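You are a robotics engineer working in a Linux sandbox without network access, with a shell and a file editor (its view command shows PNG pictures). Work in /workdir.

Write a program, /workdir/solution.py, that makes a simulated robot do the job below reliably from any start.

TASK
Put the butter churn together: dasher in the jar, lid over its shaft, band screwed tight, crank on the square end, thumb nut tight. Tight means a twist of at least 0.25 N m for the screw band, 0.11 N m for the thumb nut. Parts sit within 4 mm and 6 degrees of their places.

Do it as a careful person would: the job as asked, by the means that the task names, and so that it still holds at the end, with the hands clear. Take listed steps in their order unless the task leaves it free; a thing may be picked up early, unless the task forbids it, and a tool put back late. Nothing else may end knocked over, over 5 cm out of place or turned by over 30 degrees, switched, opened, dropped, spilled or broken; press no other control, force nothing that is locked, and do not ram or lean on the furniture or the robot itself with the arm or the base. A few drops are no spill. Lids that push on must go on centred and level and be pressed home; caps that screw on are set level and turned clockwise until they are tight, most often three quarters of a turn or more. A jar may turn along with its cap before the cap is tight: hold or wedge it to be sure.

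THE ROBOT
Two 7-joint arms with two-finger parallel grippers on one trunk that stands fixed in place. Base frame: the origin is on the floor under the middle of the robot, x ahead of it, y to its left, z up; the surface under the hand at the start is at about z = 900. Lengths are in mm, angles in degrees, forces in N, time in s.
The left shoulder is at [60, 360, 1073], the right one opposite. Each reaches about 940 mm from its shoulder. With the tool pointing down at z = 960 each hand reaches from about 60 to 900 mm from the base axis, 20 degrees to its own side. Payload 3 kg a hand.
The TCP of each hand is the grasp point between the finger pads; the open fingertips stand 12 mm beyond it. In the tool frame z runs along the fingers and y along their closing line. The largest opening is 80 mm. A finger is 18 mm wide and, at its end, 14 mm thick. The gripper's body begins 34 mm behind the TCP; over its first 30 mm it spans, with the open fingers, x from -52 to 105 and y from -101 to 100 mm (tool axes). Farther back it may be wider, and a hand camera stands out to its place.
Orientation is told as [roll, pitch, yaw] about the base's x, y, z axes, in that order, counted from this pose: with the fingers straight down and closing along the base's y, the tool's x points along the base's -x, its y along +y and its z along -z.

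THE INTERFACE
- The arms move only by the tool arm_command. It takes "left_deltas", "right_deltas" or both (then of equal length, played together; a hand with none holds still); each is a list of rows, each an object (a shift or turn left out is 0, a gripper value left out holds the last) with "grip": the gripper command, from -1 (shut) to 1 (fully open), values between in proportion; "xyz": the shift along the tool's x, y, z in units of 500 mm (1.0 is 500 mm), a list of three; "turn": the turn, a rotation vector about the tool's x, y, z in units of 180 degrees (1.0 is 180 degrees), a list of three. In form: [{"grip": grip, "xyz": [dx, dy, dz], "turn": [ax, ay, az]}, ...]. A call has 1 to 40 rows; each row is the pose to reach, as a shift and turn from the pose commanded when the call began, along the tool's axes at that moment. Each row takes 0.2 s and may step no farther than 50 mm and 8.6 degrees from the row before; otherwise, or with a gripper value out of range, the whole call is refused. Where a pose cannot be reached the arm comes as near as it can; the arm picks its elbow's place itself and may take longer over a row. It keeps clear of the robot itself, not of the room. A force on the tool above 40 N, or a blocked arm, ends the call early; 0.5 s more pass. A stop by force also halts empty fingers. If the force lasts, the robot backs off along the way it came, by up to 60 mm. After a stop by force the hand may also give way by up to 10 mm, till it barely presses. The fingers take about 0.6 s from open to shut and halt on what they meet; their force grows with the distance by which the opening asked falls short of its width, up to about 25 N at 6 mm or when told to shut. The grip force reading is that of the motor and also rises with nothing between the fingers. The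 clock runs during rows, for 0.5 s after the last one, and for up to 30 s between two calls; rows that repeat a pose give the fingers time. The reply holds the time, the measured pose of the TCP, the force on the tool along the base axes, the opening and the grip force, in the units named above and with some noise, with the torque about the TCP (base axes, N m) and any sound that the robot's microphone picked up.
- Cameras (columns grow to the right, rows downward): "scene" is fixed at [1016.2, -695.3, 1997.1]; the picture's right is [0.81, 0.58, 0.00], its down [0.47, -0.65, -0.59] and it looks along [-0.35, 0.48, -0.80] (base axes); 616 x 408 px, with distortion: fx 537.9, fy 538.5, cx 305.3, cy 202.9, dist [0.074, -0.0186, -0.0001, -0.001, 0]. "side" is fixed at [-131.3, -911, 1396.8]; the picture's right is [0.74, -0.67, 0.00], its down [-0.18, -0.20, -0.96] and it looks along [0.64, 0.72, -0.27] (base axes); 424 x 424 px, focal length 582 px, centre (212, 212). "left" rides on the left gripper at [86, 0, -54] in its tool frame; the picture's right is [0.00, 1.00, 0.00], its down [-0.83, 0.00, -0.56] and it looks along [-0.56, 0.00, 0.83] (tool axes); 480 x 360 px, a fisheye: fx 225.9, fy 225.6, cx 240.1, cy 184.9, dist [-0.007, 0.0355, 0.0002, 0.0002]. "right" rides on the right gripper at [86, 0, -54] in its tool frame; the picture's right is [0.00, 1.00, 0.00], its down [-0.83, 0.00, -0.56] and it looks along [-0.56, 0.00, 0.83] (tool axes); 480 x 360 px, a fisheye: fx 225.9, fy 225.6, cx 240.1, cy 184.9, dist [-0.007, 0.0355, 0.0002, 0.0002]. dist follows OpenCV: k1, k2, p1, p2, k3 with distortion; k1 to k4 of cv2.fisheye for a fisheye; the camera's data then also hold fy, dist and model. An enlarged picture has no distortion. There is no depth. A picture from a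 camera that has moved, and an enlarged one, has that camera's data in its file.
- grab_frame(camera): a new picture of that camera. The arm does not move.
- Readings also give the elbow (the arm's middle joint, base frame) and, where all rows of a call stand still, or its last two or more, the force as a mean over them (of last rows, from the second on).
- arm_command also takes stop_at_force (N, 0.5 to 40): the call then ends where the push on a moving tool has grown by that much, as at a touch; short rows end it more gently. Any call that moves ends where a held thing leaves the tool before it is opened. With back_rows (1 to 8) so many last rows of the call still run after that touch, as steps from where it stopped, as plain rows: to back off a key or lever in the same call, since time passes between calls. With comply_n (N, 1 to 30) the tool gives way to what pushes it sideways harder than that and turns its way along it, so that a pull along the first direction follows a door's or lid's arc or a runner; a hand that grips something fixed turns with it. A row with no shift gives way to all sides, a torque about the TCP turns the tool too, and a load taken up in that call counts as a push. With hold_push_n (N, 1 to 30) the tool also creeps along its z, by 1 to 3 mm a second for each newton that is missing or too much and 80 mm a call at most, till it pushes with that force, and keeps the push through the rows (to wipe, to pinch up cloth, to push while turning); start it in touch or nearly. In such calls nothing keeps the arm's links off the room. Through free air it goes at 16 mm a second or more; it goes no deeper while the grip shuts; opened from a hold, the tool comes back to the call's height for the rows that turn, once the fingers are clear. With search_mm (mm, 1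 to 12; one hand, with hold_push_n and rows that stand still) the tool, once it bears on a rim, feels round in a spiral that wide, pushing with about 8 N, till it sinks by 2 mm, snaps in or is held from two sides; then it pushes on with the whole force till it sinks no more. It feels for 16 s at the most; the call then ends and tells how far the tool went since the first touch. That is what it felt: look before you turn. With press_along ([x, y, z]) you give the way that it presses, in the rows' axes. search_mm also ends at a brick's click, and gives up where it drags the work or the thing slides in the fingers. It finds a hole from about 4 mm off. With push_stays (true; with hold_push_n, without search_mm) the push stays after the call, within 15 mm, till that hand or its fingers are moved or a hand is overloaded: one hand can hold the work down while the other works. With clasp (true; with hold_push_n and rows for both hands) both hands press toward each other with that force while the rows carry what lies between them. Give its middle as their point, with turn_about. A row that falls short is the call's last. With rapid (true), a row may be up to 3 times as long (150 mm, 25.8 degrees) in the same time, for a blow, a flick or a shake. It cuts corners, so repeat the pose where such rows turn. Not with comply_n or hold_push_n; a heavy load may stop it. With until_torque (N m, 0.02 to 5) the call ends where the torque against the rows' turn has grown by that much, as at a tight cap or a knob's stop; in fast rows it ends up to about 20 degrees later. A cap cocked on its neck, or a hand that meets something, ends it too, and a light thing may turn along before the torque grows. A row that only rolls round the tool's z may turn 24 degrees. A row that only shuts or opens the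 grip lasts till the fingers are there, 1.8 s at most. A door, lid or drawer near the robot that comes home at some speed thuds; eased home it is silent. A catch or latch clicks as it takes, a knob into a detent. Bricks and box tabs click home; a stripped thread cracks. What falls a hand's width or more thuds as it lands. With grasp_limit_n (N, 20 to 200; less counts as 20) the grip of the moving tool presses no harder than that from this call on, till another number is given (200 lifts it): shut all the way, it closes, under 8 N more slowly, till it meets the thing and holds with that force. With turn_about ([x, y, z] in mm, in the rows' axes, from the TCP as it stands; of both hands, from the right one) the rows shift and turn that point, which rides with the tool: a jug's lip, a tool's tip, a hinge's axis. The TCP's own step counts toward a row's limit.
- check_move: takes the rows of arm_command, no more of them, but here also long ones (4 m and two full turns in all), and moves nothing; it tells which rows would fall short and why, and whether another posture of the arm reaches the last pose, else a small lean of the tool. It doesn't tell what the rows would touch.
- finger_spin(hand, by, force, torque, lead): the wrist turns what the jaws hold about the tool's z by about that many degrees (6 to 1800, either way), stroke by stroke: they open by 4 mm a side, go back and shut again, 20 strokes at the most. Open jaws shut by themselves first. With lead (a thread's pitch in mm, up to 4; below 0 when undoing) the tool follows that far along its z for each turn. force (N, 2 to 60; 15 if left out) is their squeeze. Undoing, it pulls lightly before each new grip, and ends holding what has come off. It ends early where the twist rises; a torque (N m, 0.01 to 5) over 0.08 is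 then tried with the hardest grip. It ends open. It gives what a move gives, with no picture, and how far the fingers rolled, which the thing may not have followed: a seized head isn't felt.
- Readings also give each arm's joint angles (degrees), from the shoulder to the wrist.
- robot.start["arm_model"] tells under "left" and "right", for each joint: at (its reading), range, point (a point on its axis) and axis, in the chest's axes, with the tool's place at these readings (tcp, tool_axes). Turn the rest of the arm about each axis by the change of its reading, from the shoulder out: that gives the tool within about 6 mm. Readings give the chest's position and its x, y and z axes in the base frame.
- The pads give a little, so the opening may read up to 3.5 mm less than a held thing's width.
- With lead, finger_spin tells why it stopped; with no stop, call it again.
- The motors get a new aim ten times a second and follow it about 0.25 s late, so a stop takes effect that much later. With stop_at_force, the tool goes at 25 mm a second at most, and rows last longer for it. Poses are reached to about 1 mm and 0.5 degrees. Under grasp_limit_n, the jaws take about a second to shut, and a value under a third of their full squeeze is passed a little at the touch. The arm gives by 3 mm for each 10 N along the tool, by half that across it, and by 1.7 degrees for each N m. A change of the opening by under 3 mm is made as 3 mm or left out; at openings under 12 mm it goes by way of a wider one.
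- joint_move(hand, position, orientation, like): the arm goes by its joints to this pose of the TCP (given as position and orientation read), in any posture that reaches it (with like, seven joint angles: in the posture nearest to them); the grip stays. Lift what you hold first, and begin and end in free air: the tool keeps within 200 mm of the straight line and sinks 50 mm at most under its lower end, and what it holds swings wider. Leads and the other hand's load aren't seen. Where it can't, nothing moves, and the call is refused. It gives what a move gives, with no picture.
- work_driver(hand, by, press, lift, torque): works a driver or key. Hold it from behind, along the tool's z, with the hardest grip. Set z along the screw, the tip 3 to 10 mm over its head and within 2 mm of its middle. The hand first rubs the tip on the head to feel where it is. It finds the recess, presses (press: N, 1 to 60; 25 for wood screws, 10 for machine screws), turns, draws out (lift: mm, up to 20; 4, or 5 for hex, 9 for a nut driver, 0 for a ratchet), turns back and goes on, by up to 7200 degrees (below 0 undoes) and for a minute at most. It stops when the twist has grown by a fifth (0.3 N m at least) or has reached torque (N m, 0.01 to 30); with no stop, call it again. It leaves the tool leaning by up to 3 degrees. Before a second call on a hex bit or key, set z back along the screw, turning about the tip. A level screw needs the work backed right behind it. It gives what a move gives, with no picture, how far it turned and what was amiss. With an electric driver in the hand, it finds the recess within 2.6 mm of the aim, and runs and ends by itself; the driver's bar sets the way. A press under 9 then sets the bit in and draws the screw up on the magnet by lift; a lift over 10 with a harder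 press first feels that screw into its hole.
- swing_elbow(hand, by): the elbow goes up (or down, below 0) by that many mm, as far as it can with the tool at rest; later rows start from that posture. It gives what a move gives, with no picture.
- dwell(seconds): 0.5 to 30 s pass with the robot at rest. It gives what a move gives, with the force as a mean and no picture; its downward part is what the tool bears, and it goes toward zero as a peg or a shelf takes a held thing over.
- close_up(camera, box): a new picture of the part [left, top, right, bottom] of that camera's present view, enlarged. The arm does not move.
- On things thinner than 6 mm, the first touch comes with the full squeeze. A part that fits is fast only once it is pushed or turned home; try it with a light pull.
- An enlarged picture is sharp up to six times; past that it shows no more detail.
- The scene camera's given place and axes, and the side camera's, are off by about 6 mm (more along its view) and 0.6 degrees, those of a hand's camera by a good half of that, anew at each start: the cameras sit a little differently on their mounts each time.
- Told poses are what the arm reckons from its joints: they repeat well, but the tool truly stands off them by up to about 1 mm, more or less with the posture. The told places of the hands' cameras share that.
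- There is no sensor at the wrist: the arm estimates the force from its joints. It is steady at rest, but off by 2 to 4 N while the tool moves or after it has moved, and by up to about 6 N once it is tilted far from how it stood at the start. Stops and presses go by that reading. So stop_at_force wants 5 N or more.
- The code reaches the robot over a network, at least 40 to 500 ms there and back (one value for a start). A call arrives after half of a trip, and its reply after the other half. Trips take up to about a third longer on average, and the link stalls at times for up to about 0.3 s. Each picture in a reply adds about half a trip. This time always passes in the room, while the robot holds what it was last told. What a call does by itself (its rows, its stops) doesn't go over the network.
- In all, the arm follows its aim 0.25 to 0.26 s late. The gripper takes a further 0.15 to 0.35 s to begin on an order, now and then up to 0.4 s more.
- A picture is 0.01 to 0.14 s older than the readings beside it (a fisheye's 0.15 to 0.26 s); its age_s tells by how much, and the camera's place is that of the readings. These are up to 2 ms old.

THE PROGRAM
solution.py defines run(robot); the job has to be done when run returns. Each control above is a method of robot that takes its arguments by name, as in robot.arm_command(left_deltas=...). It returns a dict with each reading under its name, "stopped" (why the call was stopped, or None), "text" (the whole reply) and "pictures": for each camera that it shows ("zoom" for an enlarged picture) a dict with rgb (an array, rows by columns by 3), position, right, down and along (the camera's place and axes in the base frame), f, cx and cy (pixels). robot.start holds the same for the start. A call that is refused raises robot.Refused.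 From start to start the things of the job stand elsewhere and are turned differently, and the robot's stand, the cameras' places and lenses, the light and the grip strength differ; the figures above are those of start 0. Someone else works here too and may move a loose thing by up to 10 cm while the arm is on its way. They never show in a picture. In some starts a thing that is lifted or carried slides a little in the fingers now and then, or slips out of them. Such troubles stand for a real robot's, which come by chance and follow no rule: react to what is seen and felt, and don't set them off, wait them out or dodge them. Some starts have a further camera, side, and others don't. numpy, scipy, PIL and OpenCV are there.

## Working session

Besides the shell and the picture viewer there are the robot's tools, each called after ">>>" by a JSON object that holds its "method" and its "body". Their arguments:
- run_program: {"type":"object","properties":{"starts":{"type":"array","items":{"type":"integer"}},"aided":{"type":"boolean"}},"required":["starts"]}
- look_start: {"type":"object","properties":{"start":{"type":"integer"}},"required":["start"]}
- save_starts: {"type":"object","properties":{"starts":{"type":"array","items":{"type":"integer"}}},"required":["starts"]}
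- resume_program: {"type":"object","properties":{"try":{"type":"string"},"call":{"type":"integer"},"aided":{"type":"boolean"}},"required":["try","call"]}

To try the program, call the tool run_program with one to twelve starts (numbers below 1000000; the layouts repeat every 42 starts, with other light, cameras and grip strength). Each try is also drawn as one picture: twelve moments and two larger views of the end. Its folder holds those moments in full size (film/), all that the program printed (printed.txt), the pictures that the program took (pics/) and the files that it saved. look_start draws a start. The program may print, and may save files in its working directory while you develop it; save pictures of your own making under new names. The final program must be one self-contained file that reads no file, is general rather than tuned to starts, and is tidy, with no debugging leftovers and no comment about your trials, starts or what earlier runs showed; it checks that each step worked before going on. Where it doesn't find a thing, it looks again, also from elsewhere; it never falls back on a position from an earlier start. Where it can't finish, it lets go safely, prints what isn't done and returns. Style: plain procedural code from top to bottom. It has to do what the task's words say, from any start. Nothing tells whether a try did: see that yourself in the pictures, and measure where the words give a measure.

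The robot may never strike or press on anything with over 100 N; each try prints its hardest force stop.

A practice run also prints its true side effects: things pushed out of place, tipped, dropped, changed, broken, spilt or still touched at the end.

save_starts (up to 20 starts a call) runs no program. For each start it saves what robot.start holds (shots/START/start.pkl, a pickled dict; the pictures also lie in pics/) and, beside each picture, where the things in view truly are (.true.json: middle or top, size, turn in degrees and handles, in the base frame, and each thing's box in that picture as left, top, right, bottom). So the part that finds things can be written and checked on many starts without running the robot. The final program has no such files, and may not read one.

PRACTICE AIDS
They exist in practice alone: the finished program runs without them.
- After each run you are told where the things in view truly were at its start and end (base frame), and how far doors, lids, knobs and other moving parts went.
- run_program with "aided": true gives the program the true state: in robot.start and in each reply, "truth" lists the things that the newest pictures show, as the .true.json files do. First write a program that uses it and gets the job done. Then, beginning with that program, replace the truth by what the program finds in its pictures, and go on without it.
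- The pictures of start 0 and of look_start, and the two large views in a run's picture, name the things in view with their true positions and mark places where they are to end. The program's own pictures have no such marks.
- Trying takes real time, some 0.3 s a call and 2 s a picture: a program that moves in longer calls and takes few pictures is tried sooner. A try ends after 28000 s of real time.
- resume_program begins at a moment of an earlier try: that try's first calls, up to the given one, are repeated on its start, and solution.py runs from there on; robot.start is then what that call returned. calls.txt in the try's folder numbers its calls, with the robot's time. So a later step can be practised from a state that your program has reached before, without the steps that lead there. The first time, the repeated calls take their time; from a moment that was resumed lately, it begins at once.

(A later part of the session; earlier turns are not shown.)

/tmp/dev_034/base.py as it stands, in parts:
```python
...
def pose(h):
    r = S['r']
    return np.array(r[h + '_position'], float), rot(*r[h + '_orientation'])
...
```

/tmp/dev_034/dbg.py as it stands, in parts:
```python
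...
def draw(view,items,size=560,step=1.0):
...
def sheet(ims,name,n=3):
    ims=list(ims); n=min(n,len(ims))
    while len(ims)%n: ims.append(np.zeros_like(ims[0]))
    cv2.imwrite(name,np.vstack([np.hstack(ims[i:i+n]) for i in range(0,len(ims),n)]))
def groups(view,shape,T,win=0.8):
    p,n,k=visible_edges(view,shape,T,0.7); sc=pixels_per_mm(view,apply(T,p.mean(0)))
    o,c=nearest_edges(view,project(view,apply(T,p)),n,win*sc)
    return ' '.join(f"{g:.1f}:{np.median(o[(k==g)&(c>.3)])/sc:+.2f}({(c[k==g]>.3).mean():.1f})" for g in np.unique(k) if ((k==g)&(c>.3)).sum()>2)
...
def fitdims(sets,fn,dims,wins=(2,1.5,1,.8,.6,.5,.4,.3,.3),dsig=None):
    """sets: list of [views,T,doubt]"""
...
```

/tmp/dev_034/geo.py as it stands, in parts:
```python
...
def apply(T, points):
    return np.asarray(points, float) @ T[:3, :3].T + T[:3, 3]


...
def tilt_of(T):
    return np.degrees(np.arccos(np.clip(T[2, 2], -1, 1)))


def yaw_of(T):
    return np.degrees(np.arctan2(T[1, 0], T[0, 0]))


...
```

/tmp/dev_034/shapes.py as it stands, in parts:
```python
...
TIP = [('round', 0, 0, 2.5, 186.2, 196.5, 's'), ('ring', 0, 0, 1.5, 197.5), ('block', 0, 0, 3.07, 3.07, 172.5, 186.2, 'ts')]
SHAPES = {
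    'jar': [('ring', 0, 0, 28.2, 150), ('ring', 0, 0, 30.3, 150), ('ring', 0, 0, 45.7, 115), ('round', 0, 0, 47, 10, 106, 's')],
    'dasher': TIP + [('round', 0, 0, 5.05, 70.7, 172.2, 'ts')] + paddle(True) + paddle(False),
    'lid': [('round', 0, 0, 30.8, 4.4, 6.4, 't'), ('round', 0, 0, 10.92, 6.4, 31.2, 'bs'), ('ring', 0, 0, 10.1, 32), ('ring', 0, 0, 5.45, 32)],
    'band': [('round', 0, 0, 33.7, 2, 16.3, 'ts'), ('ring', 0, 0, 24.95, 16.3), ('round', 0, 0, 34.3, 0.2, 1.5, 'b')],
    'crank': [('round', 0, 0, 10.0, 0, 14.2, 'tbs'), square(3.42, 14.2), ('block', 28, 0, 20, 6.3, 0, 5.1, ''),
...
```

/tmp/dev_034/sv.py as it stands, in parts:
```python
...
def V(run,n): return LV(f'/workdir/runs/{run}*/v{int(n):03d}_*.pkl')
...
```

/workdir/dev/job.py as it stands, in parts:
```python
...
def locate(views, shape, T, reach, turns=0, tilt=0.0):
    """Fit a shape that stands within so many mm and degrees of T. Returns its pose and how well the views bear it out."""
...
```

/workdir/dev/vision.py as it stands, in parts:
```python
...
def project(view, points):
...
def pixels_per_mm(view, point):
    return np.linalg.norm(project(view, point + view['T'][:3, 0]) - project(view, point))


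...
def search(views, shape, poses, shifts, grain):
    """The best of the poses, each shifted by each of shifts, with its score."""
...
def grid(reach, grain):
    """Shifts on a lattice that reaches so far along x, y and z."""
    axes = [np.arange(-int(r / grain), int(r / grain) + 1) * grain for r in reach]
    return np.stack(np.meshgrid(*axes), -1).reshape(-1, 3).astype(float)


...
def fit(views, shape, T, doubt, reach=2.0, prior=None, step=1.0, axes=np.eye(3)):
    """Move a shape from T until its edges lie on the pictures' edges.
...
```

```bash
cd /workdir/dev && cat plan.py; cat b.sh mkres.sh lg.sh sv.py
```

```text
# ---------------------------------------------------------------- planning

PARKED = {'left': np.array([380.0, 500, 1230, -45, 0, 0]), 'right': np.array([380.0, -500, 1230, 45, 0, 0])}
EASY_POSTURE = [-24.0, -40.0, 0.0, 130.0, 0.0, 90.0, -69.0]
LEANS = (0, -15, -30, -42, -50, 15, 30, 45)
CRUISE = 265.0

# Where a part is gripped: the middle of the pads in the part's frame, and the part's width there.
GRIPS = {'dasher': [(0, 0, 165, 10)], 'lid': [(0, 0, 27, 21.8)], 'band': [(0, 0, 11, 67.4)],
         'crank': [(0, 0, 9, 20), (55.3, 0, 29, 17)], 'nut': [(0, 0, 9, 20.5)]}

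# Where a part goes: the part that guides it, and over that one's foot the heights at which it enters and is seated.
SEATS = {'dasher': ('jar', 150, 6.7), 'lid': ('dasher', 197.5, 137.9), 'band': ('lid', 59.6, -2.8),
         'crank': ('dasher', 197.5, 172.6), 'nut': ('dasher', 197.5, 192.5)}


def opening_for(width):
    return min(80.0, width + 22)


def obstacles(without=(), extra=np.zeros((0, 3))):
    """A search tree of all that stands on the counter, but for the parts named."""
    parts = [apply(P, surface(SHAPES[name], 6)) for name, P in STATE['parts'].items() if name not in without]
    return cKDTree(np.vstack([STATE['clutter'], extra] + parts))


def placed(stances, points):
    T = pose_of(stances)
    return points @ T[..., :3, :3].swapaxes(-1, -2) + T[..., None, :3, 3]


def room(tree, points, enough=30.0):
    """For each row of points, the least distance from an obstacle."""
    low = points[..., 2] < tree.maxes[2] + enough
    distance = np.full(low.shape, float(enough))
    distance[low] = tree.query(points[low], distance_upper_bound=enough)[0]
    return distance.min(tuple(range(1, low.ndim)), initial=enough)


def arm_room(tree, hand, q):
    """For each row of joint angles, how far the forearm and the wrist stay from the obstacles."""
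    R, p, joints, _ = links(hand, q)
    forearm = joints[:, 3:4] + np.linspace(0.3, 1, 8)[:, None] * (joints[:, 4:5] - joints[:, 3:4])
    return room(tree, np.concatenate([forearm, (p - 250 * R[:, :, 2])[:, None]], 1), 90) - 60


def between(a, b, count):
    """Evenly spaced steps from each row of a to that of b, without a itself."""
    return a[:, None] + np.linspace(0, 1, count + 1)[1:, None] * (b - a)[:, None]


def strain(clearance, ease):
    """What speaks against a way of moving: little room, or little ease in the joints."""
    cost = 300 / np.clip(clearance, 1, 30) + 100 / np.clip(ease, 1, 25) - 14
    return np.where((clearance < 2) | (ease < 2), np.inf, cost)


def cheapest(cost, count):
    order = np.argsort(cost, kind='stable')[:count]
    return order[np.isfinite(cost[order])]


def grip_pose(centre, yaw, lean, ground):
    """The tool pose with the middle of the pads at centre, or as much higher as keeps the fingertips off the ground."""
    a = np.radians(abs(lean))
    z = max(centre[2], ground + 2.5 + 9 * (np.cos(a) + np.sin(a)) - 1.2 * np.sin(2 * a))
    return pose_of([centre[0], centre[1], z, yaw, lean, 0]) @ pose([0, 0, -3])


def wrist_from_shoulder(hand, stances):
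    return placed(stances, np.array([[0, 0, -207.0]]))[:, 0] - shoulder(hand)


def lifted(hand, stances, z):
    """The stances raised to at least z, and drawn toward the shoulder as far as it takes to keep the arm bent."""
    stances = np.c_[stances[:, :2], np.maximum(stances[:, 2], z), stances[:, 3:]]
    wrist = wrist_from_shoulder(hand, stances)
    excess = np.linalg.norm(wrist[:, :2], axis=1) - np.sqrt(np.maximum(775 ** 2 - wrist[:, 2] ** 2, 0))
    stances[:, :2] -= unit(wrist[:, :2]) * np.maximum(excess, 0)[:, None]
    return stances


def from_park(hand, corners):
    """The joint angles at the corners of routes that begin at the parking place, and the ease of each route."""
    routes = np.stack([np.tile(PARKED[hand], (len(corners[0]), 1))] + corners, 1)
    q, ease = follow(hand, STATE['postures'][hand], routes)
    return q, ease[:, -1]


def holds_on(name, grip):
    """The tool poses in which the fingers could close on a part at this grip without the hand touching the counter."""
    P, body = STATE['parts'][name], hand_points()
    if 20 < tilt_of(P) < 160:
        yaws = np.degrees(np.arctan2(P[1, 2], P[0, 2])) + np.array([0, 180])
    elif name == 'crank' and grip[0] == 0:
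        yaws = yaw_of(P) + np.array([-10, 0, 10, 170, 180, 190])
    else:
        yaws = range(0, 360, 10)
    holds = [grip_pose(apply(P, grip[:3]), yaw, lean, STATE['floor']) for yaw in yaws for lean in LEANS]
    return np.array([T for T in holds if apply(T, body)[:, 2].min() > STATE['floor'] + 5])


def ways_to_take(name, grip, hand):
    """The easiest few ways at each lean in which this hand can take a part.

    Each has its cost, the stances at which the approach begins and ends, and the joint angles on the way out.
    """
    centre, own = apply(STATE['parts'][name], grip[:3]), apply(STATE['parts'][name], surface(SHAPES[name], 6))
    tree, points = obstacles([name], own[np.linalg.norm(own - centre, axis=1) > 45]), hand_points(opening_for(grip[3]))
    hold = stance_of(hand, holds_on(name, grip))
    hold = hold[np.linalg.norm(wrist_from_shoulder(hand, hold), axis=1) < 812]
    hold = hold[room(tree, placed(hold, points)) > 2] if len(hold) else hold
    if not len(hold):
        return []
    slant = np.concatenate([np.where(hold[:, 4] > 1, a, -a) for a in (0, 35, 65)])
    hold = np.tile(hold, (3, 1))
    start = hold - 110 * np.c_[pose_of(np.c_[hold[:, :4], slant, 0 * slant])[:, :3, 2], np.zeros((len(hold), 3))]
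    high = lifted(hand, start, STATE['floor'] + CRUISE)
    q, ease = from_park(hand, [high, start, hold])
    clearance = arm_room(tree, hand, q[:, -1]) * (ease > 2)
    eyes = placed(start, STATE['cameras'][hand][None, :3, 3])[:, 0]
    clearance = np.minimum(clearance, room(obstacles([name]), between(eyes, np.tile(centre, (len(eyes), 1)), 12)[:, :-2]))
    for k in np.flatnonzero(clearance > 2):
        path = np.concatenate([between(start[[k]], hold[[k]], 5), between(high[[k]], start[[k]], 5)], 1)
        clearance[k] = min(clearance[k], room(tree, placed(path, points))[0])
    cost = 0.03 * abs(slant) + 0.1 * abs(hold[:, 4]) + strain(clearance, ease)
    cost += sum(40 * (abs(hold - other)[:, :5] < [25, 25, 25, 25, 10]).all(1) for other in STATE['failed'])
    return [{'hand': hand, 'grip': grip, 'cost': cost[k], 'start': start[k], 'hold': hold[k], 'q': q[k, 1]}
            for lean in LEANS for k in cheapest(np.where(abs(hold[:, 4] - lean) < 1, cost, np.inf), 6)]


def look_pose(T):
    """The tool pose drawn back from T, so that the camera sees what lies under the held part."""
    return pose(T[:3, 3] - 45 * unit(T[:3, 0] * [1, 1, 0]) + [0, 0, 20], T[:3, :3])


def plan_carry(name, ways, goals, entry, leans):
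    """The easiest way to bring a part to one of the goals, from so far above it and with a lean in this range, or None."""
    plans, tree, beside = [], obstacles([name]), obstacles([name, 'dasher'])
    for hand in HANDS:
        options = [dict(way, goal=goal, seat=stance_of(hand, goal @ inv(STATE['parts'][name]) @ pose_of(way['hold'])))
                   for way in ways if way['hand'] == hand for goal in goals]
        options = [option for option in options if leans[0] <= option['seat'][4] <= leans[1]]
        if not options:
            continue
        cost, start, hold, seat, q = (np.array([option[key] for option in options]) for key in ('cost', 'start', 'hold', 'seat', 'q'))
        over = seat + [0, 0, entry + 10, 0, 0, 0]
        look = stance_of(hand, np.array([look_pose(T) for T in pose_of(over)]))
        high = lifted(hand, start, np.maximum(look[:, 2], STATE['floor'] + CRUISE))
        near = lifted(hand, look, high[:, 2])
        q, ease = follow(hand, q, np.stack([start, high, near, look, over, seat], 1))
        cost = cost + 0.01 * abs(seat[:, 3] - hold[:, 3]) + 0.002 * np.linalg.norm(near[:, :2] - high[:, :2], axis=1)
        for k in cheapest(cost + strain(30, ease[:, -1]), 60):
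            load = apply(inv(pose_of(hold[k])) @ STATE['parts'][name], surface(SHAPES[name]))
            legs = (hold, start, 4), (start, high, 4), (high, near, 12), (near, look, 2)
            trip = np.concatenate([between(a[[k]], b[[k]], count) for a, b, count in legs], 1)
            clearance = min(room(tree, placed(trip, np.vstack([load, hand_points(options[k]['grip'][3])])))[0],
                            room(beside, placed(between(over[[k]], seat[[k]], 4), hand_points()))[0], arm_room(tree, hand, q[k, -1:])[0])
            plans.append(dict(options[k], cost=cost[k] + strain(clearance, ease[k, -1]), high=high[k], near=near[k], dbg=(clearance, ease[k, -1])))
    return min((plan for plan in plans if np.isfinite(plan['cost'])), key=lambda plan: plan['cost'], default=None)


def plan_fitting(name, ways):
    """A way to bring a part straight to its seat on the churn, or None."""
    guide, entry, seat = SEATS[name]
    goals = [raised(STATE['parts'][guide], seat) @ pose(R=spin('z', a)) for a in range(0, 360, 90 if name == 'crank' else 20)]
    leans = {'band': (-52, -40), 'dasher': (-65, 32)}.get(name, (-52, 32))
    return plan_carry(name, [way for way in ways if way['grip'] == GRIPS[name][0]], goals, entry - seat, leans)


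def free_spots(name, hands):
    """Places on the counter with room for a part and a hand, which these hands reach well; best first."""
    spots = cell_points(0, 6)[ndimage.distance_transform_edt(STATE['counter'])[::6, ::6] * CELL > 60]
    clearance = room(obstacles([name]), spots[:, None] + np.arange(10, 200, 30)[:, None] * [0, 0, 1], 140)
    cost = np.where(clearance > 75, 140 - clearance, np.inf) + 0.1 * np.linalg.norm(spots - STATE['parts'][name][:3, 3], axis=1)
    cost += sum(np.maximum(np.linalg.norm(spots[:, :2] - shoulder(hand)[:2], axis=1) - 700, 0) for hand in hands)
    chosen = []
    for k in cheapest(cost, len(cost)):
        if all(np.linalg.norm(spots[k] - other) > 70 for other in chosen):
            chosen.append(spots[k])
    return chosen


def plan_relay(name, ways):
    """A way to set a part down upright at a place from where it can well be fitted, or None."""
    worker = min(HANDS, key=lambda hand: np.linalg.norm(STATE['parts']['jar'][:3, 3] - shoulder(hand)))
    where, plans = STATE['parts'][name], []
    for spot in free_spots(name, {worker, min(ways, key=lambda way: way['cost'])['hand']})[:4]:
        turns = (0, 60, 120, 180, 240, 300) if name == 'crank' else range(0, 360, 30)
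        plan = plan_carry(name, ways, [pose(spot, spin('z', bearing(worker, spot) + a)) for a in turns], 30, (-52, 32))
        if plan:
            STATE['parts'][name] = plan['goal']
            onward = plan_fitting(name, ways_to_take(name, GRIPS[name][0], worker))
            STATE['parts'][name] = where
            plans += [dict(plan, cost=plan['cost'] + onward['cost'] + 10, relay=True)] if onward else []
            if onward and onward['cost'] < 25:
                break
    return min(plans, key=lambda plan: plan['cost'], default=None)


def plan_errand(name, ways):
    """The easiest way to get a part nearer to its seat: straight there, or by way of a better place on the counter."""
    plans = [plan_fitting(name, ways)]
    if ways and not (plans[0] and plans[0]['cost'] < 35):
        plans.append(plan_relay(name, ways))
    return min(filter(None, plans), key=lambda plan: plan['cost'], default=None)


def stroke_pose(name, yaw, lean):
    """The tool pose in which the band or the nut is gripped on the churn."""
    foot = STATE['parts'][name][:3, 3]
    return grip_pose(foot + [0, 0, 16 if name == 'band' else 0], yaw, lean, foot[2] - 0.7)


def plan_arcs(name, hand, lean):
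    """The arcs over which a hand can turn the band or the nut at this lean, each with its first yaw and its span.

    At the band, spans near a multiple of 90 degrees are left out: the dasher's square end would not show such a turn.
    """
    yaws = np.round(stance_of(hand, stroke_pose(name, 0, 0))[3], -1) + np.arange(-520, 370, 10)
    grips = np.array([np.r_[stroke_pose(name, yaw, lean)[:3, 3], yaw, lean, 0] for yaw in yaws])
    first = np.flatnonzero(abs(stance_of(hand, pose_of(grips))[:, 3] - yaws) < 1)
    steps = first[:, None] - np.arange(17)
    tree = obstacles(['jar'] + list(STATE['fitted']))
    clearance = np.minimum.accumulate(room(tree, placed(grips, hand_points(opening_for(GRIPS[name][0][3]))))[steps], 1)
    over = grips[first] + [0, 0, 70, 0, 0, 0]
    high = lifted(hand, over, STATE['floor'] + CRUISE)
    routes = np.concatenate([np.stack([np.tile(PARKED[hand], (len(first), 1)), high, over], 1), grips[steps]], 1)
    ease = follow(hand, STATE['postures'][hand], routes)[1][:, 2:]
    cost = strain(clearance, ease) + 3000 / (10 * np.arange(17) + 1)
    cost[:, [0, 1, 2, 3] + [7, 8, 9, 10, 11, 15, 16] * (name == 'band')] = np.inf
    return [{'hand': hand, 'lean': lean, 'yaw': yaws[k], 'span': 10 * row.argmin(), 'cost': row.min(), 'high': high[n]}
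            for n, (k, row) in enumerate(zip(first, cost)) if np.isfinite(row.min())]


def hold_pose(name, azimuth, lean):
    """The tool pose in which the second hand, coming from this azimuth, steadies the work.

    For the nut it grips the crank's knob. For the band the side of one finger lies on the dasher's tip.
    """
    yaw = azimuth + 180 * (lean > 0)
    if name == 'nut':
        return pose_of(np.r_[STATE['parts']['crank'][:3, 3] + spin('z', azimuth) @ [55.3, 0, 29], yaw, lean, 0]) @ pose([0, 0, -3])
    return pose_of(np.r_[STATE['parts']['dasher'][:3, 3] + [0, 0, 197.5], yaw, lean, 0]) @ pose([-9 * np.sign(lean), -7, -5])


def plan_holds(name, hand):
    """The ways in which a hand can steady the work from its own side."""
    leans = (75, 62) if name == 'nut' else (82, -82)
    choices = [(azimuth * (1 if hand == 'left' else -1), lean) for azimuth in range(30, 180, 10) for lean in leans]
    hold, start = (stance_of(hand, np.array([hold_pose(name, *choice) @ pose([0, 0, -back]) for choice in choices])) for back in (0, 85))
    high = lifted(hand, start, STATE['floor'] + CRUISE + 60)
    q, ease = from_park(hand, [high, start, hold])
    tree = obstacles(['jar'] + STATE['fitted'])
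    path = np.concatenate([between(high, start, 4), between(start, hold, 3)], 1)
    cost = strain(np.minimum(room(tree, placed(path, hand_points(40))), arm_room(tree, hand, q[:, -1])), ease)
    return [{'hand': hand, 'azimuth': azimuth, 'lean': lean, 'high': high[k], 'cost': cost[k] + 0.05 * abs(abs(azimuth) - 110) + 3 * leans.index(lean)}
            for k, (azimuth, lean) in enumerate(choices) if np.isfinite(cost[k])]


def plan_turning(name):
    """The easiest pair of an arc for turning the band or the nut and a hold for the other hand, or None.

    At the band the turning hand leans, so that the dasher's shaft passes its palm. While the other hand is there too,
    the two have to stand side by side: the strokes then begin at a yaw of the hold's azimuth plus its lead.
    """
    leans, lead = ((-42, -50), 195) if name == 'band' else ((0, 10, 18, 26), 15)
    pairs = []
    for hand, helper in (HANDS, HANDS[::-1]):
        holds = [dict(hold, lead=lead + off, cost=hold['cost'] + abs(off)) for hold in plan_holds(name, helper) for off in (0, -5, 5)]
        for arc in [arc for lean in leans for arc in plan_arcs(name, hand, lean)]:
            pairs += [(arc, hold) for hold in holds if (arc['yaw'] - hold['azimuth'] - hold['lead']) % 360 <= arc['span'] - 30]
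    return min(pairs, key=lambda pair: pair[0]['cost'] + 0.25 * abs(pair[0]['lean']) + pair[1]['cost'], default=None)
#!/bin/bash
cd /workdir/dev; cat head.py geo.py shapes.py vision.py arm.py motion.py scene.py plan.py job.py dev.py $1 > ../solution.py; python3 -m py_compile ../solution.py; python3 -m pyflakes ../solution.py 2>/dev/null
#!/bin/bash
# usage: mkres.sh run checkpoint [python statement]
cat > /workdir/dev/res.py <<F

def run(robot):
    STATE.update(pickle.load(open('/workdir/runs/$1/state_$2.pkl', 'rb')), robot=robot)
    $3
    assemble()
F
/workdir/dev/b.sh res.py; grep "CHECKPOINT $2\$" /workdir/runs/$1/log.txt
#!/bin/bash
# usage: lg.sh run_start [from-pattern]
sed -n "/${2:-.}/,\$p" /workdir/runs/$1/log.txt | grep -v "grip band\|grip nut" | cut -d' ' -f2- | sed 's/True//; s/ t0.0//g; s/  */ /g; s/\[ /[/g' | awk '/ stroke /{printf "%s%s", (j?"\n":""), $0; j=1; next} {if(j&&/follow/){$1="";$2="";$3="";$4="";print " |" $0} else print (j?"\n":"") $0; j=0}' | sed 's/  */ /g' | cut -c1-${3:-190}
# usage: sv.py run cols size n[:shape@part,...] ...
import sys,pickle,glob,types
A=sys.argv[1:]
src=''.join(open('/workdir/dev/'+f+'.py').read() for f in 'head geo shapes vision arm motion scene plan job'.split())
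exec(open('/workdir/dev/dbg.py').read()); exec(src)
def V(run,n): return LV(f'/workdir/runs/{run}*/v{int(n):03d}_*.pkl')
if A and A[0]!='x':
    ims=[]
    for a in A[3:]:
        run=A[0]
        if '/' in a: run,a=a.split('/')
        n,*names=a.split(':'); v=V(run,n); items=[]
        for nm in (names[0].split(',') if names else []):
            if nm=='held': items.append((SHAPES[v['held'][1]],v['tool']@v['held'][2]))
            else: items.append((SHAPES[nm],v['parts'][nm]))
        im=draw(v,items,int(A[2]),1.5); cv2.putText(im,a,(5,18),0,.6,(0,255,255),2); ims.append(im)
    sheet(ims,'/workdir/v/a.png',int(A[1]))
```

```bash
cd /workdir/dev && ./lg.sh 041_start0 "CHECKPOINT band_tight" 220 | tail -60; python3 sv.py 041_start0 3 500 99:nut 100:nut 101:nut 102:held 103 104; cat dbg.py
```

```text
c176 v63 CHECKPOINT band_tight
c176 v63 PLAN crank right 7 [704. -184. 917. 103. -15.] [666. -15. 1096. 165. -15.] [25. 40.]
c178 v64 see crank (704.3 -185.4 902.0 y-76.5) 0.96
c180 v65 see crank (704.4 -185.5 901.3 y-76.6) 0.92
c182 v66 see crank (704.5 -185.7 901.5 y-76.4) 0.96
c183 v66 grip crank 18.60 25.20
c186 v67 held crank [-0.2 0. -0.2 0. -0.2 0.1] [-0.2 0. -0.3 0.1 -0.4 0.1] [0.76 0.76]
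c189 v69 see dasher (666.1 -14.6 907.8 y-14.4) 0.82
c191 v70 held crank [-0. 0.1 -0. 0.1 -0.2 0.1] [0. 0.1 -0. 0.2 -0.4 0.1] [0.76 0.75]
c192 v71 see dasher (666.1 -14.5 908.2 y-14.1) 0.00
c192 v71 SETBACK the churn is not where it was
c196 v72 held crank [0. -0. -0. -0. 0.1 -0. ] [0. -0. -0.1 -0. 0.1 -0. ] [0.81 0.81]
c198 v72 lower 0.00 [-0.1 1. 0.9] 18.60
c205 v72 TRUTH jar[666, -14, 975]y-40t0 dasher[667, -15, 1006]y76t0 lid[666, -14, 1061]y-176t0 band[666, -14, 1046]y4t0 crank[708, -451, 921]y-8t0 nut[770, -102, 907]y-138t0
c235 v88 survey crank 680,-448 0.66 nut 770,-103 0.60 jar 666,-15 0.48
c235 v88 PLAN crank right 2 [679. -448. 917. -17. 15.] [665. -14. 1096. -24. 15.] [30. 34.]
c237 v89 see crank (680.5 -447.8 900.4 y-7.8) 0.92
c239 v90 see crank (680.9 -447.9 899.8 y-7.9) 0.93
c241 v91 see crank (680.2 -447.5 900.5 y-8.0) 0.91
c242 v91 grip crank 18.90 25.30
c245 v92 held crank [0.2 0. 0.3 -0. -0.1 0.2] [2.4 0. -0.4 0. -0.8 0.3] [0.77 0.79]
c248 v94 see dasher (666.5 -15.0 907.8 y-14.0) 0.81
c250 v95 held crank [0.1 -0. 0. -0. -0.2 0.1] [0.9 0. -0.2 0. -0.4 0.1] [0.79 0.79]
c251 v96 see dasher (666.6 -14.9 907.8 y-16.1) 0.70
c252 v96 lower 0.20 [0. 0.2 0.4] 18.90
c257 v98 seated crank (665.4 -14.1 1081.5 y-15.9 t6.5) 0.86 over 1.1
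c258 v98 CHECKPOINT crank
c258 v98 PLAN nut right 5 [770. -103. 916. 120. -0.] [665. -14. 1115. 124. -0.] [26. 21.]
c260 v99 see nut (770.1 -102.4 901.3 y-0.0) 0.60
c262 v100 see nut (770.1 -102.2 900.7 y-0.0) 0.61
c264 v101 see nut (770.1 -102.2 900.7 y-0.0) 0.67
c268 v102 held nut [0. -0. 0.1 0. -0.1 -0. ] [-0.3 0. 0.5 -0. -1. 0. ] [0.36 0.36]
c271 v104 see dasher (665.9 -13.3 907.5 y-16.1) 0.49
c271 v104 SETBACK the churn is not where it was
c273 v104 SOUND heard: thud
import sys,pickle,glob,json,os
exec(''.join(open('/workdir/dev/'+f+'.py').read() for f in ['head','geo','shapes','vision']))
def draw(view,items,size=560,step=1.0):
    im=view['rgb'][:,:,::-1].copy(); s=size/max(im.shape[:2]); im=cv2.resize(im,None,fx=s,fy=s,interpolation=cv2.INTER_CUBIC)
    for shape,T in items:
        p,n,k=visible_edges(view,shape,T,step)
        if not len(p): continue
        for u in project(view,apply(T,p)):
            cv2.circle(im,tuple(np.round(((u+.5)*s-.5)*16).astype(int)),14,(0,255,0),-1,cv2.LINE_AA,4)
    c=np.zeros((size,size,3),np.uint8); c[:im.shape[0],:im.shape[1]]=im[:size,:size]
    return c
def sheet(ims,name,n=3):
    ims=list(ims); n=min(n,len(ims))
    while len(ims)%n: ims.append(np.zeros_like(ims[0]))
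    cv2.imwrite(name,np.vstack([np.hstack(ims[i:i+n]) for i in range(0,len(ims),n)]))
def groups(view,shape,T,win=0.8):
    p,n,k=visible_edges(view,shape,T,0.7); sc=pixels_per_mm(view,apply(T,p.mean(0)))
    o,c=nearest_edges(view,project(view,apply(T,p)),n,win*sc)
    return ' '.join(f"{g:.1f}:{np.median(o[(k==g)&(c>.3)])/sc:+.2f}({(c[k==g]>.3).mean():.1f})" for g in np.unique(k) if ((k==g)&(c>.3)).sum()>2)
np.set_printoptions(suppress=True,precision=2,linewidth=170)
def fitdims(sets,fn,dims,wins=(2,1.5,1,.8,.6,.5,.4,.3,.3),dsig=None):
    """sets: list of [views,T,doubt]"""
    names=list(dims); x=np.array([dims[k] for k in names],float); x0=x.copy(); n=len(x)
    pri=[s[1].copy() for s in sets]
    sig=np.array([(dsig or {}).get(k,2.0) for k in names])
    for win in wins:
        H=np.zeros((n+6*len(sets),)*2); b=np.zeros(len(H))
        sh=fn(**dict(zip(names,x)))
        for si,(views,T,doubt) in enumerate(sets):
            for v in views:
                eye=apply(inv(T),v['T'][:3,3]); P,W,K=outline(sh,eye,0.6)
                uv=project(v,apply(T,P)); al=project(v,apply(T,P+.1*W))-uv
                keep=~hidden(P,eye,sh)&unblocked(v,apply(T,P))&in_picture(v,uv); N=unit(al)@[[0,-1],[1,0]]
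                sc=pixels_per_mm(v,apply(T,P[keep].mean(0))); span=max(win*sc,2.5)
                o,c=nearest_edges(v,uv[keep],N[keep],span)
                J=np.zeros((keep.sum(),len(H)))
                for j in range(n):
                    for e in (1e-4,-1e-4):
                        y=x.copy(); y[j]+=e; P2=outline(fn(**dict(zip(names,y))),eye,0.6)[0]
                        if len(P2)==len(P): J[:,j]=((project(v,apply(T,P2))-uv)*N).sum(1)[keep]/e; break
                for j,e in enumerate(np.eye(6)):
                    J[:,n+6*si+j]=((project(v,apply(nudged(T,.01*e),P))-uv)*N).sum(1)[keep]*100
                J/=span; m=o/span; w=c/(1+(m/.4)**2)
                H+=J.T@(w[:,None]*J); b+=J.T@(w*m)
            S=np.diag(1/np.maximum(doubt,1e-3)**2); i=slice(n+6*si,n+6*si+6); H[i,i]+=S; b[i]+=S@gap(T,pri[si])
        H[:n,:n]+=np.diag(1/sig**2); b[:n]+=(x0-x)/sig**2
        d=np.linalg.solve(H,b); x+=d[:n]
        for si,s in enumerate(sets): s[1]=nudged(s[1],d[n+6*si:n+6*si+6])
    out=dict(zip(names,np.round(x,2).tolist())); print(out); print([s[1][:3,3].round(2) for s in sets],[round(yaw_of(s[1]),1) for s in sets])
    return fn(**out)
def LV(f):
    n,pic,C,Tt,w=pickle.load(open(glob.glob(f)[0],'rb')); v=make_view(pic,C,[(gripper_shape(w),Tt)]); v['tool']=Tt; return v
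def LV(f):
    v=pickle.load(open(sorted(glob.glob(f))[0],'rb')); v['tone']=np.log(v['rgb'].astype(np.float32)+40); v['slopes']={}; return v
```

View /workdir/v/a.png

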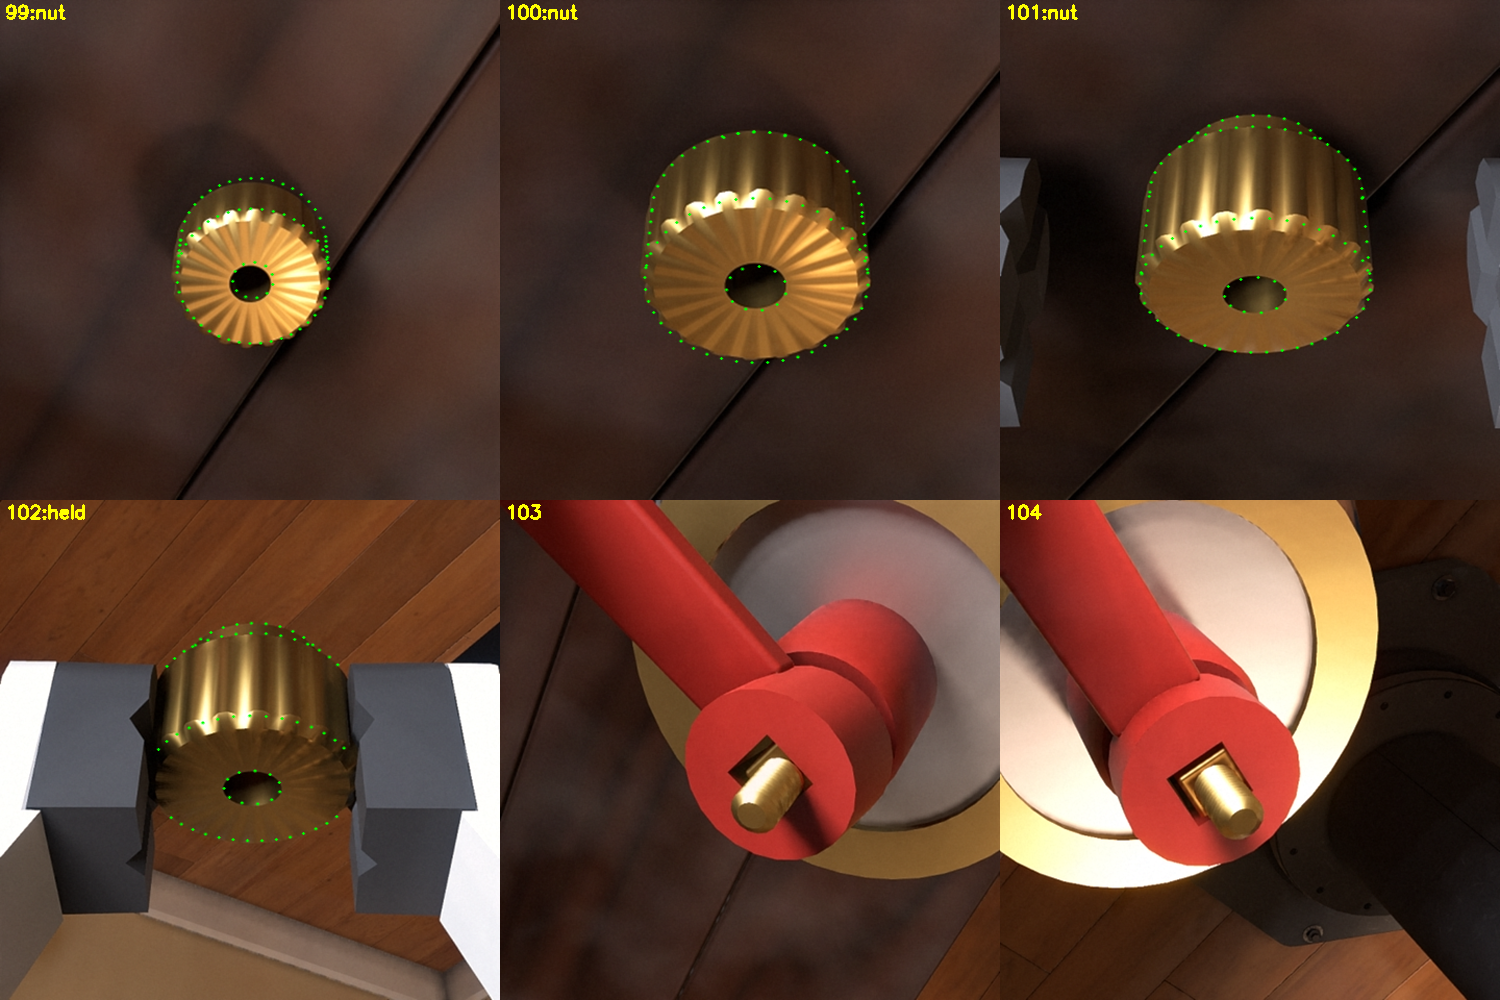

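```bash
cd /workdir/dev && cat > t30.py <<'E'
import sys; sys.argv=['x','x']
exec(open('sv.py').read())
R='041_start0'
vs=[V(R,n) for n in (99,100,101)]; h=V(R,102)
P=vs[2]['parts']['nut']; print(P[:3,3])
for v in vs: print(groups(v,SHAPES['nut'],P))
def nut(r,rb,z0,z1,rh,rs,rt,zt): return [('round',0,0,r,z0,z1,'s'),('ring',0,0,rb,z0),('ring',0,0,rt,zt),('ring',0,0,rh,14),('round',0,0,rs,0,z0,'b')]
sets=[[vs,pose([770.1,-102.2,900.9]),np.array([1,1,.3,0,0,0])],[[h],h['tool']@h['held'][2],np.array([.3,.3,.3,.3,.3,0])]]
sh=fitdims(sets,nut,dict(r=10.6,rb=10.5,z0=3.7,z1=13,rh=2.77,rs=7.6,rt=10.5,zt=13.2),wins=(1,.8,.6,.5,.4,.3,.3))
ims=[draw(v,[(sh,sets[0][1])],500,1) for v in vs]+[draw(h,[(sh,sets[1][1])],500,1)]
for v in vs: print(groups(v,sh,sets[0][1]), fit([v],sh,sets[0][1],np.zeros(6))[1])
ws=[V(R,n) for n in (103,104)]
D=ws[0]['parts']['dasher']
def tip(r,z1,rt,zt): return [('round',0,0,r,188,z1,'s'),('ring',0,0,rt,zt)]
s2=[[ws,pose([666.3,-14.6,907.8]),np.array([2,2,.3,0,0,0])]]
s2[0][1]=locate(ws,TIP[:2],s2[0][1],4)[0]
t=fitdims(s2,tip,dict(r=2.5,z1=196.5,rt=1.5,zt=197.5),wins=(1,.8,.6,.5,.4,.3,.3),dsig=dict(z1=.01,zt=.5))
ims+=[draw(v,[(t,s2[0][1])],500,.5) for v in ws]
for v in ws: print(groups(v,t,s2[0][1]), fit([v],t,s2[0][1],np.zeros(6))[1])
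sheet(ims,'/workdir/v/a.png',3)
E
python3 t30.py
```

```text
[ 770.06 -102.18  900.7 ]
0.1:-0.18(1.0) 0.2:+0.01(1.0) 0.3:-0.26(1.0) 1.0:-0.00(1.0)
0.1:-0.09(1.0) 0.2:-0.00(1.0) 0.3:-0.27(1.0) 1.0:-0.04(1.0) 2.2:-0.01(1.0)
0.1:-0.08(1.0) 0.2:-0.03(1.0) 0.3:-0.38(1.0) 1.0:-0.05(1.0) 2.2:-0.04(1.0)
{'r': 10.73, 'rb': 10.42, 'z0': 3.81, 'z1': 13.0, 'rh': 2.83, 'rs': 7.63, 'rt': 10.71, 'zt': 13.02}
[array([ 770.06, -102.11,  900.63]), array([ 606.32,    0.22, 1135.05])] [np.float64(0.0), np.float64(3.8)]
0.3:+0.06(1.0) 2.0:+0.10(1.0) 3.0:+0.05(1.0) 0.7053357
0.3:-0.02(1.0) 2.0:+0.03(1.0) 3.0:+0.01(1.0) 4.2:+0.06(1.0) 0.7863186
0.3:-0.02(1.0) 1.0:+0.00(0.8) 2.0:-0.07(1.0) 3.0:+0.00(1.0) 4.2:-0.00(1.0) 0.79907894
{'r': 2.57, 'z1': 196.5, 'rt': 1.02, 'zt': 197.53}
[array([667.67, -14.34, 907.93])] [np.float64(-0.0)]
0.3:+0.00(0.4) 1.0:+0.26(0.8) 0.31945464
0.3:-0.01(1.0) 1.0:+0.14(0.8) 0.7699519
```

View /workdir/v/a.png

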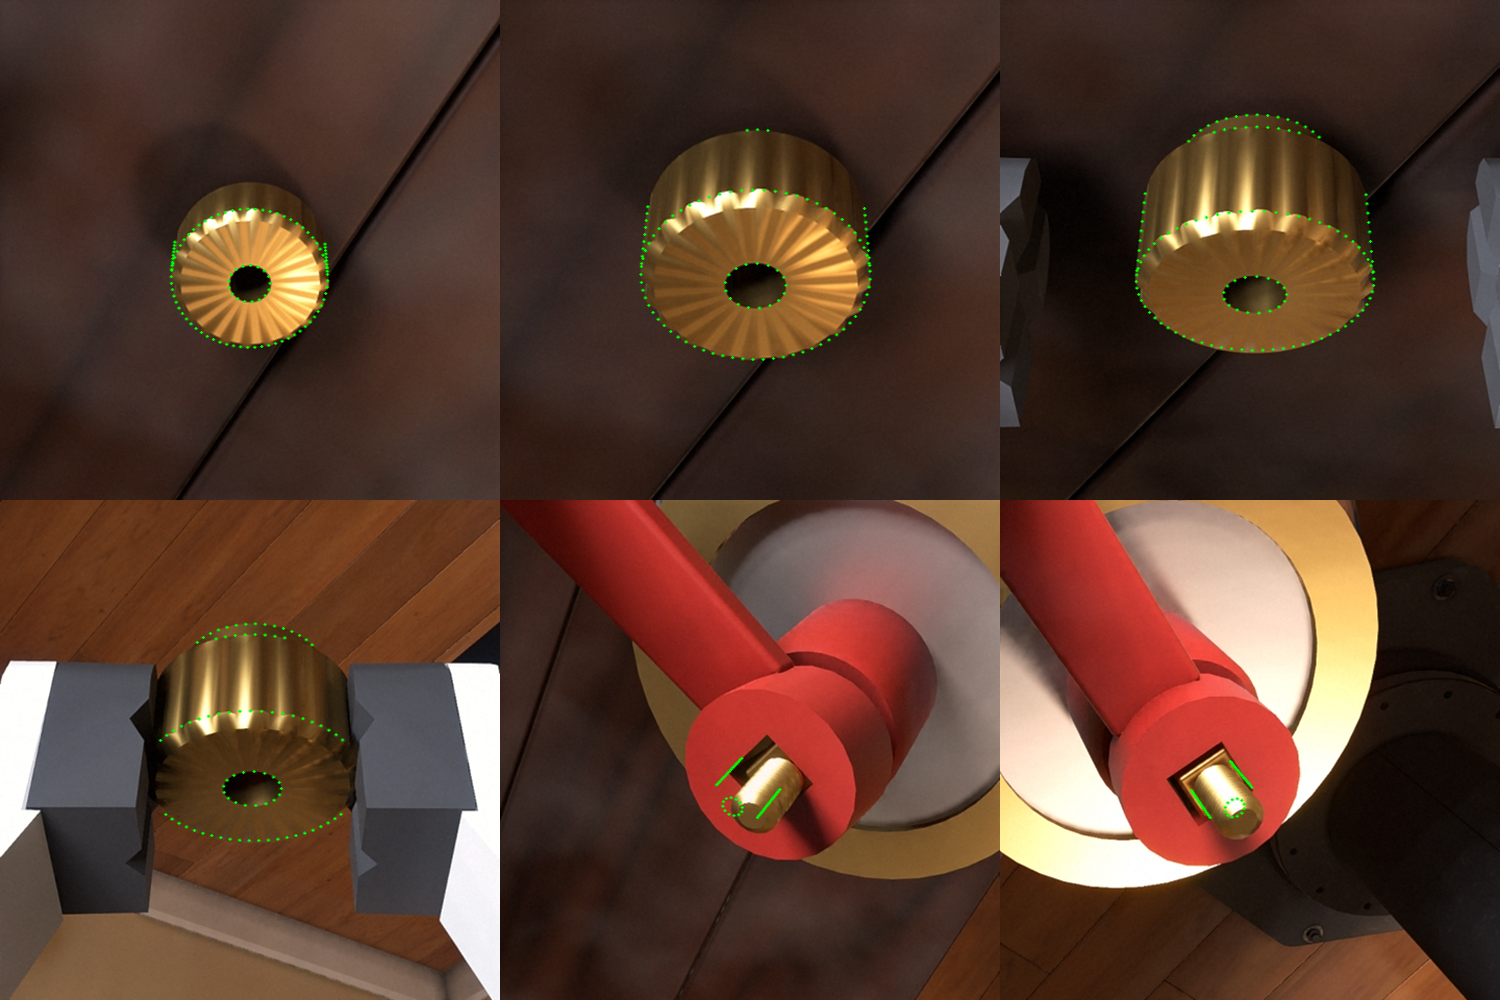

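```bash
cd /workdir/dev && cat > t31.py <<'E'
import sys; sys.argv=['x','x']
exec(open('sv.py').read())
R='041_start0'
ws=[V(R,n) for n in (103,104)]
C=ws[0]['parts']['crank']; print(C[:3,3],yaw_of(C))
C,s=locate(ws,SHAPES['crank'],C,8,10,5); print(C[:3,3],yaw_of(C),tilt_of(C),s, apply(C,[0,0,14.2]))
def tip(r,z1,rt,zt): return [('round',0,0,r,188,z1,'st'),('ring',0,0,rt,zt)]
T=pose(np.r_[apply(C,[0,0,14.2])[:2],907.8])
s2=[[ws,T,np.array([2,2,.5,0,0,0])]]
s2[0][1]=search(ws,tip(2.55,196.3,1.6,197.5),T,grid([1.6,1.6,1],.3),.3)[0]; print(s2[0][1][:3,3])
t=fitdims(s2,tip,dict(r=2.55,z1=196.3,rt=1.6,zt=197.5),wins=(.5,.4,.3,.3,.3),dsig=dict(zt=.01))
def crop(v,T,items):
    u=project(v,apply(T,[[0,0,192]]))[0]; sc=pixels_per_mm(v,apply(T,[0,0,192])); h=int(13*sc); x,y=u.astype(int)
    x0,y0=max(x-h,0),max(y-h,0)
    w=dict(v,rgb=v['rgb'][y0:y+h,x0:x+h],c=v['c']-[x0,y0]); return draw(w,items,500,.4)
ims=[crop(v,s2[0][1],[(t,s2[0][1]),(SHAPES['crank'],C)]) for v in ws]+[crop(v,s2[0][1],[]) for v in ws]
for v in ws: print(groups(v,t,s2[0][1]), fit([v],t,s2[0][1],np.zeros(6))[1])
sheet(ims,'/workdir/v/a.png',2)
E
python3 t31.py
```

```text
[ 665.36  -14.11 1081.52] -15.879477552096082
[ 665.13  -13.45 1080.49] -16.611476953178638 5.674634466477416 0.6020445 [ 666.54  -13.4  1094.62]
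[665.64 -13.7  907.2 ]
{'r': 2.54, 'z1': 195.96, 'rt': 1.61, 'zt': 197.5}
[array([665.73, -13.72, 907.18])] [np.float64(0.0)]
0.1:+0.03(0.9) 0.3:+0.00(1.0) 1.0:-0.04(0.9) 0.8313007
0.1:-0.19(0.9) 0.3:-0.01(1.0) 1.0:+0.09(0.9) 0.6763153
```

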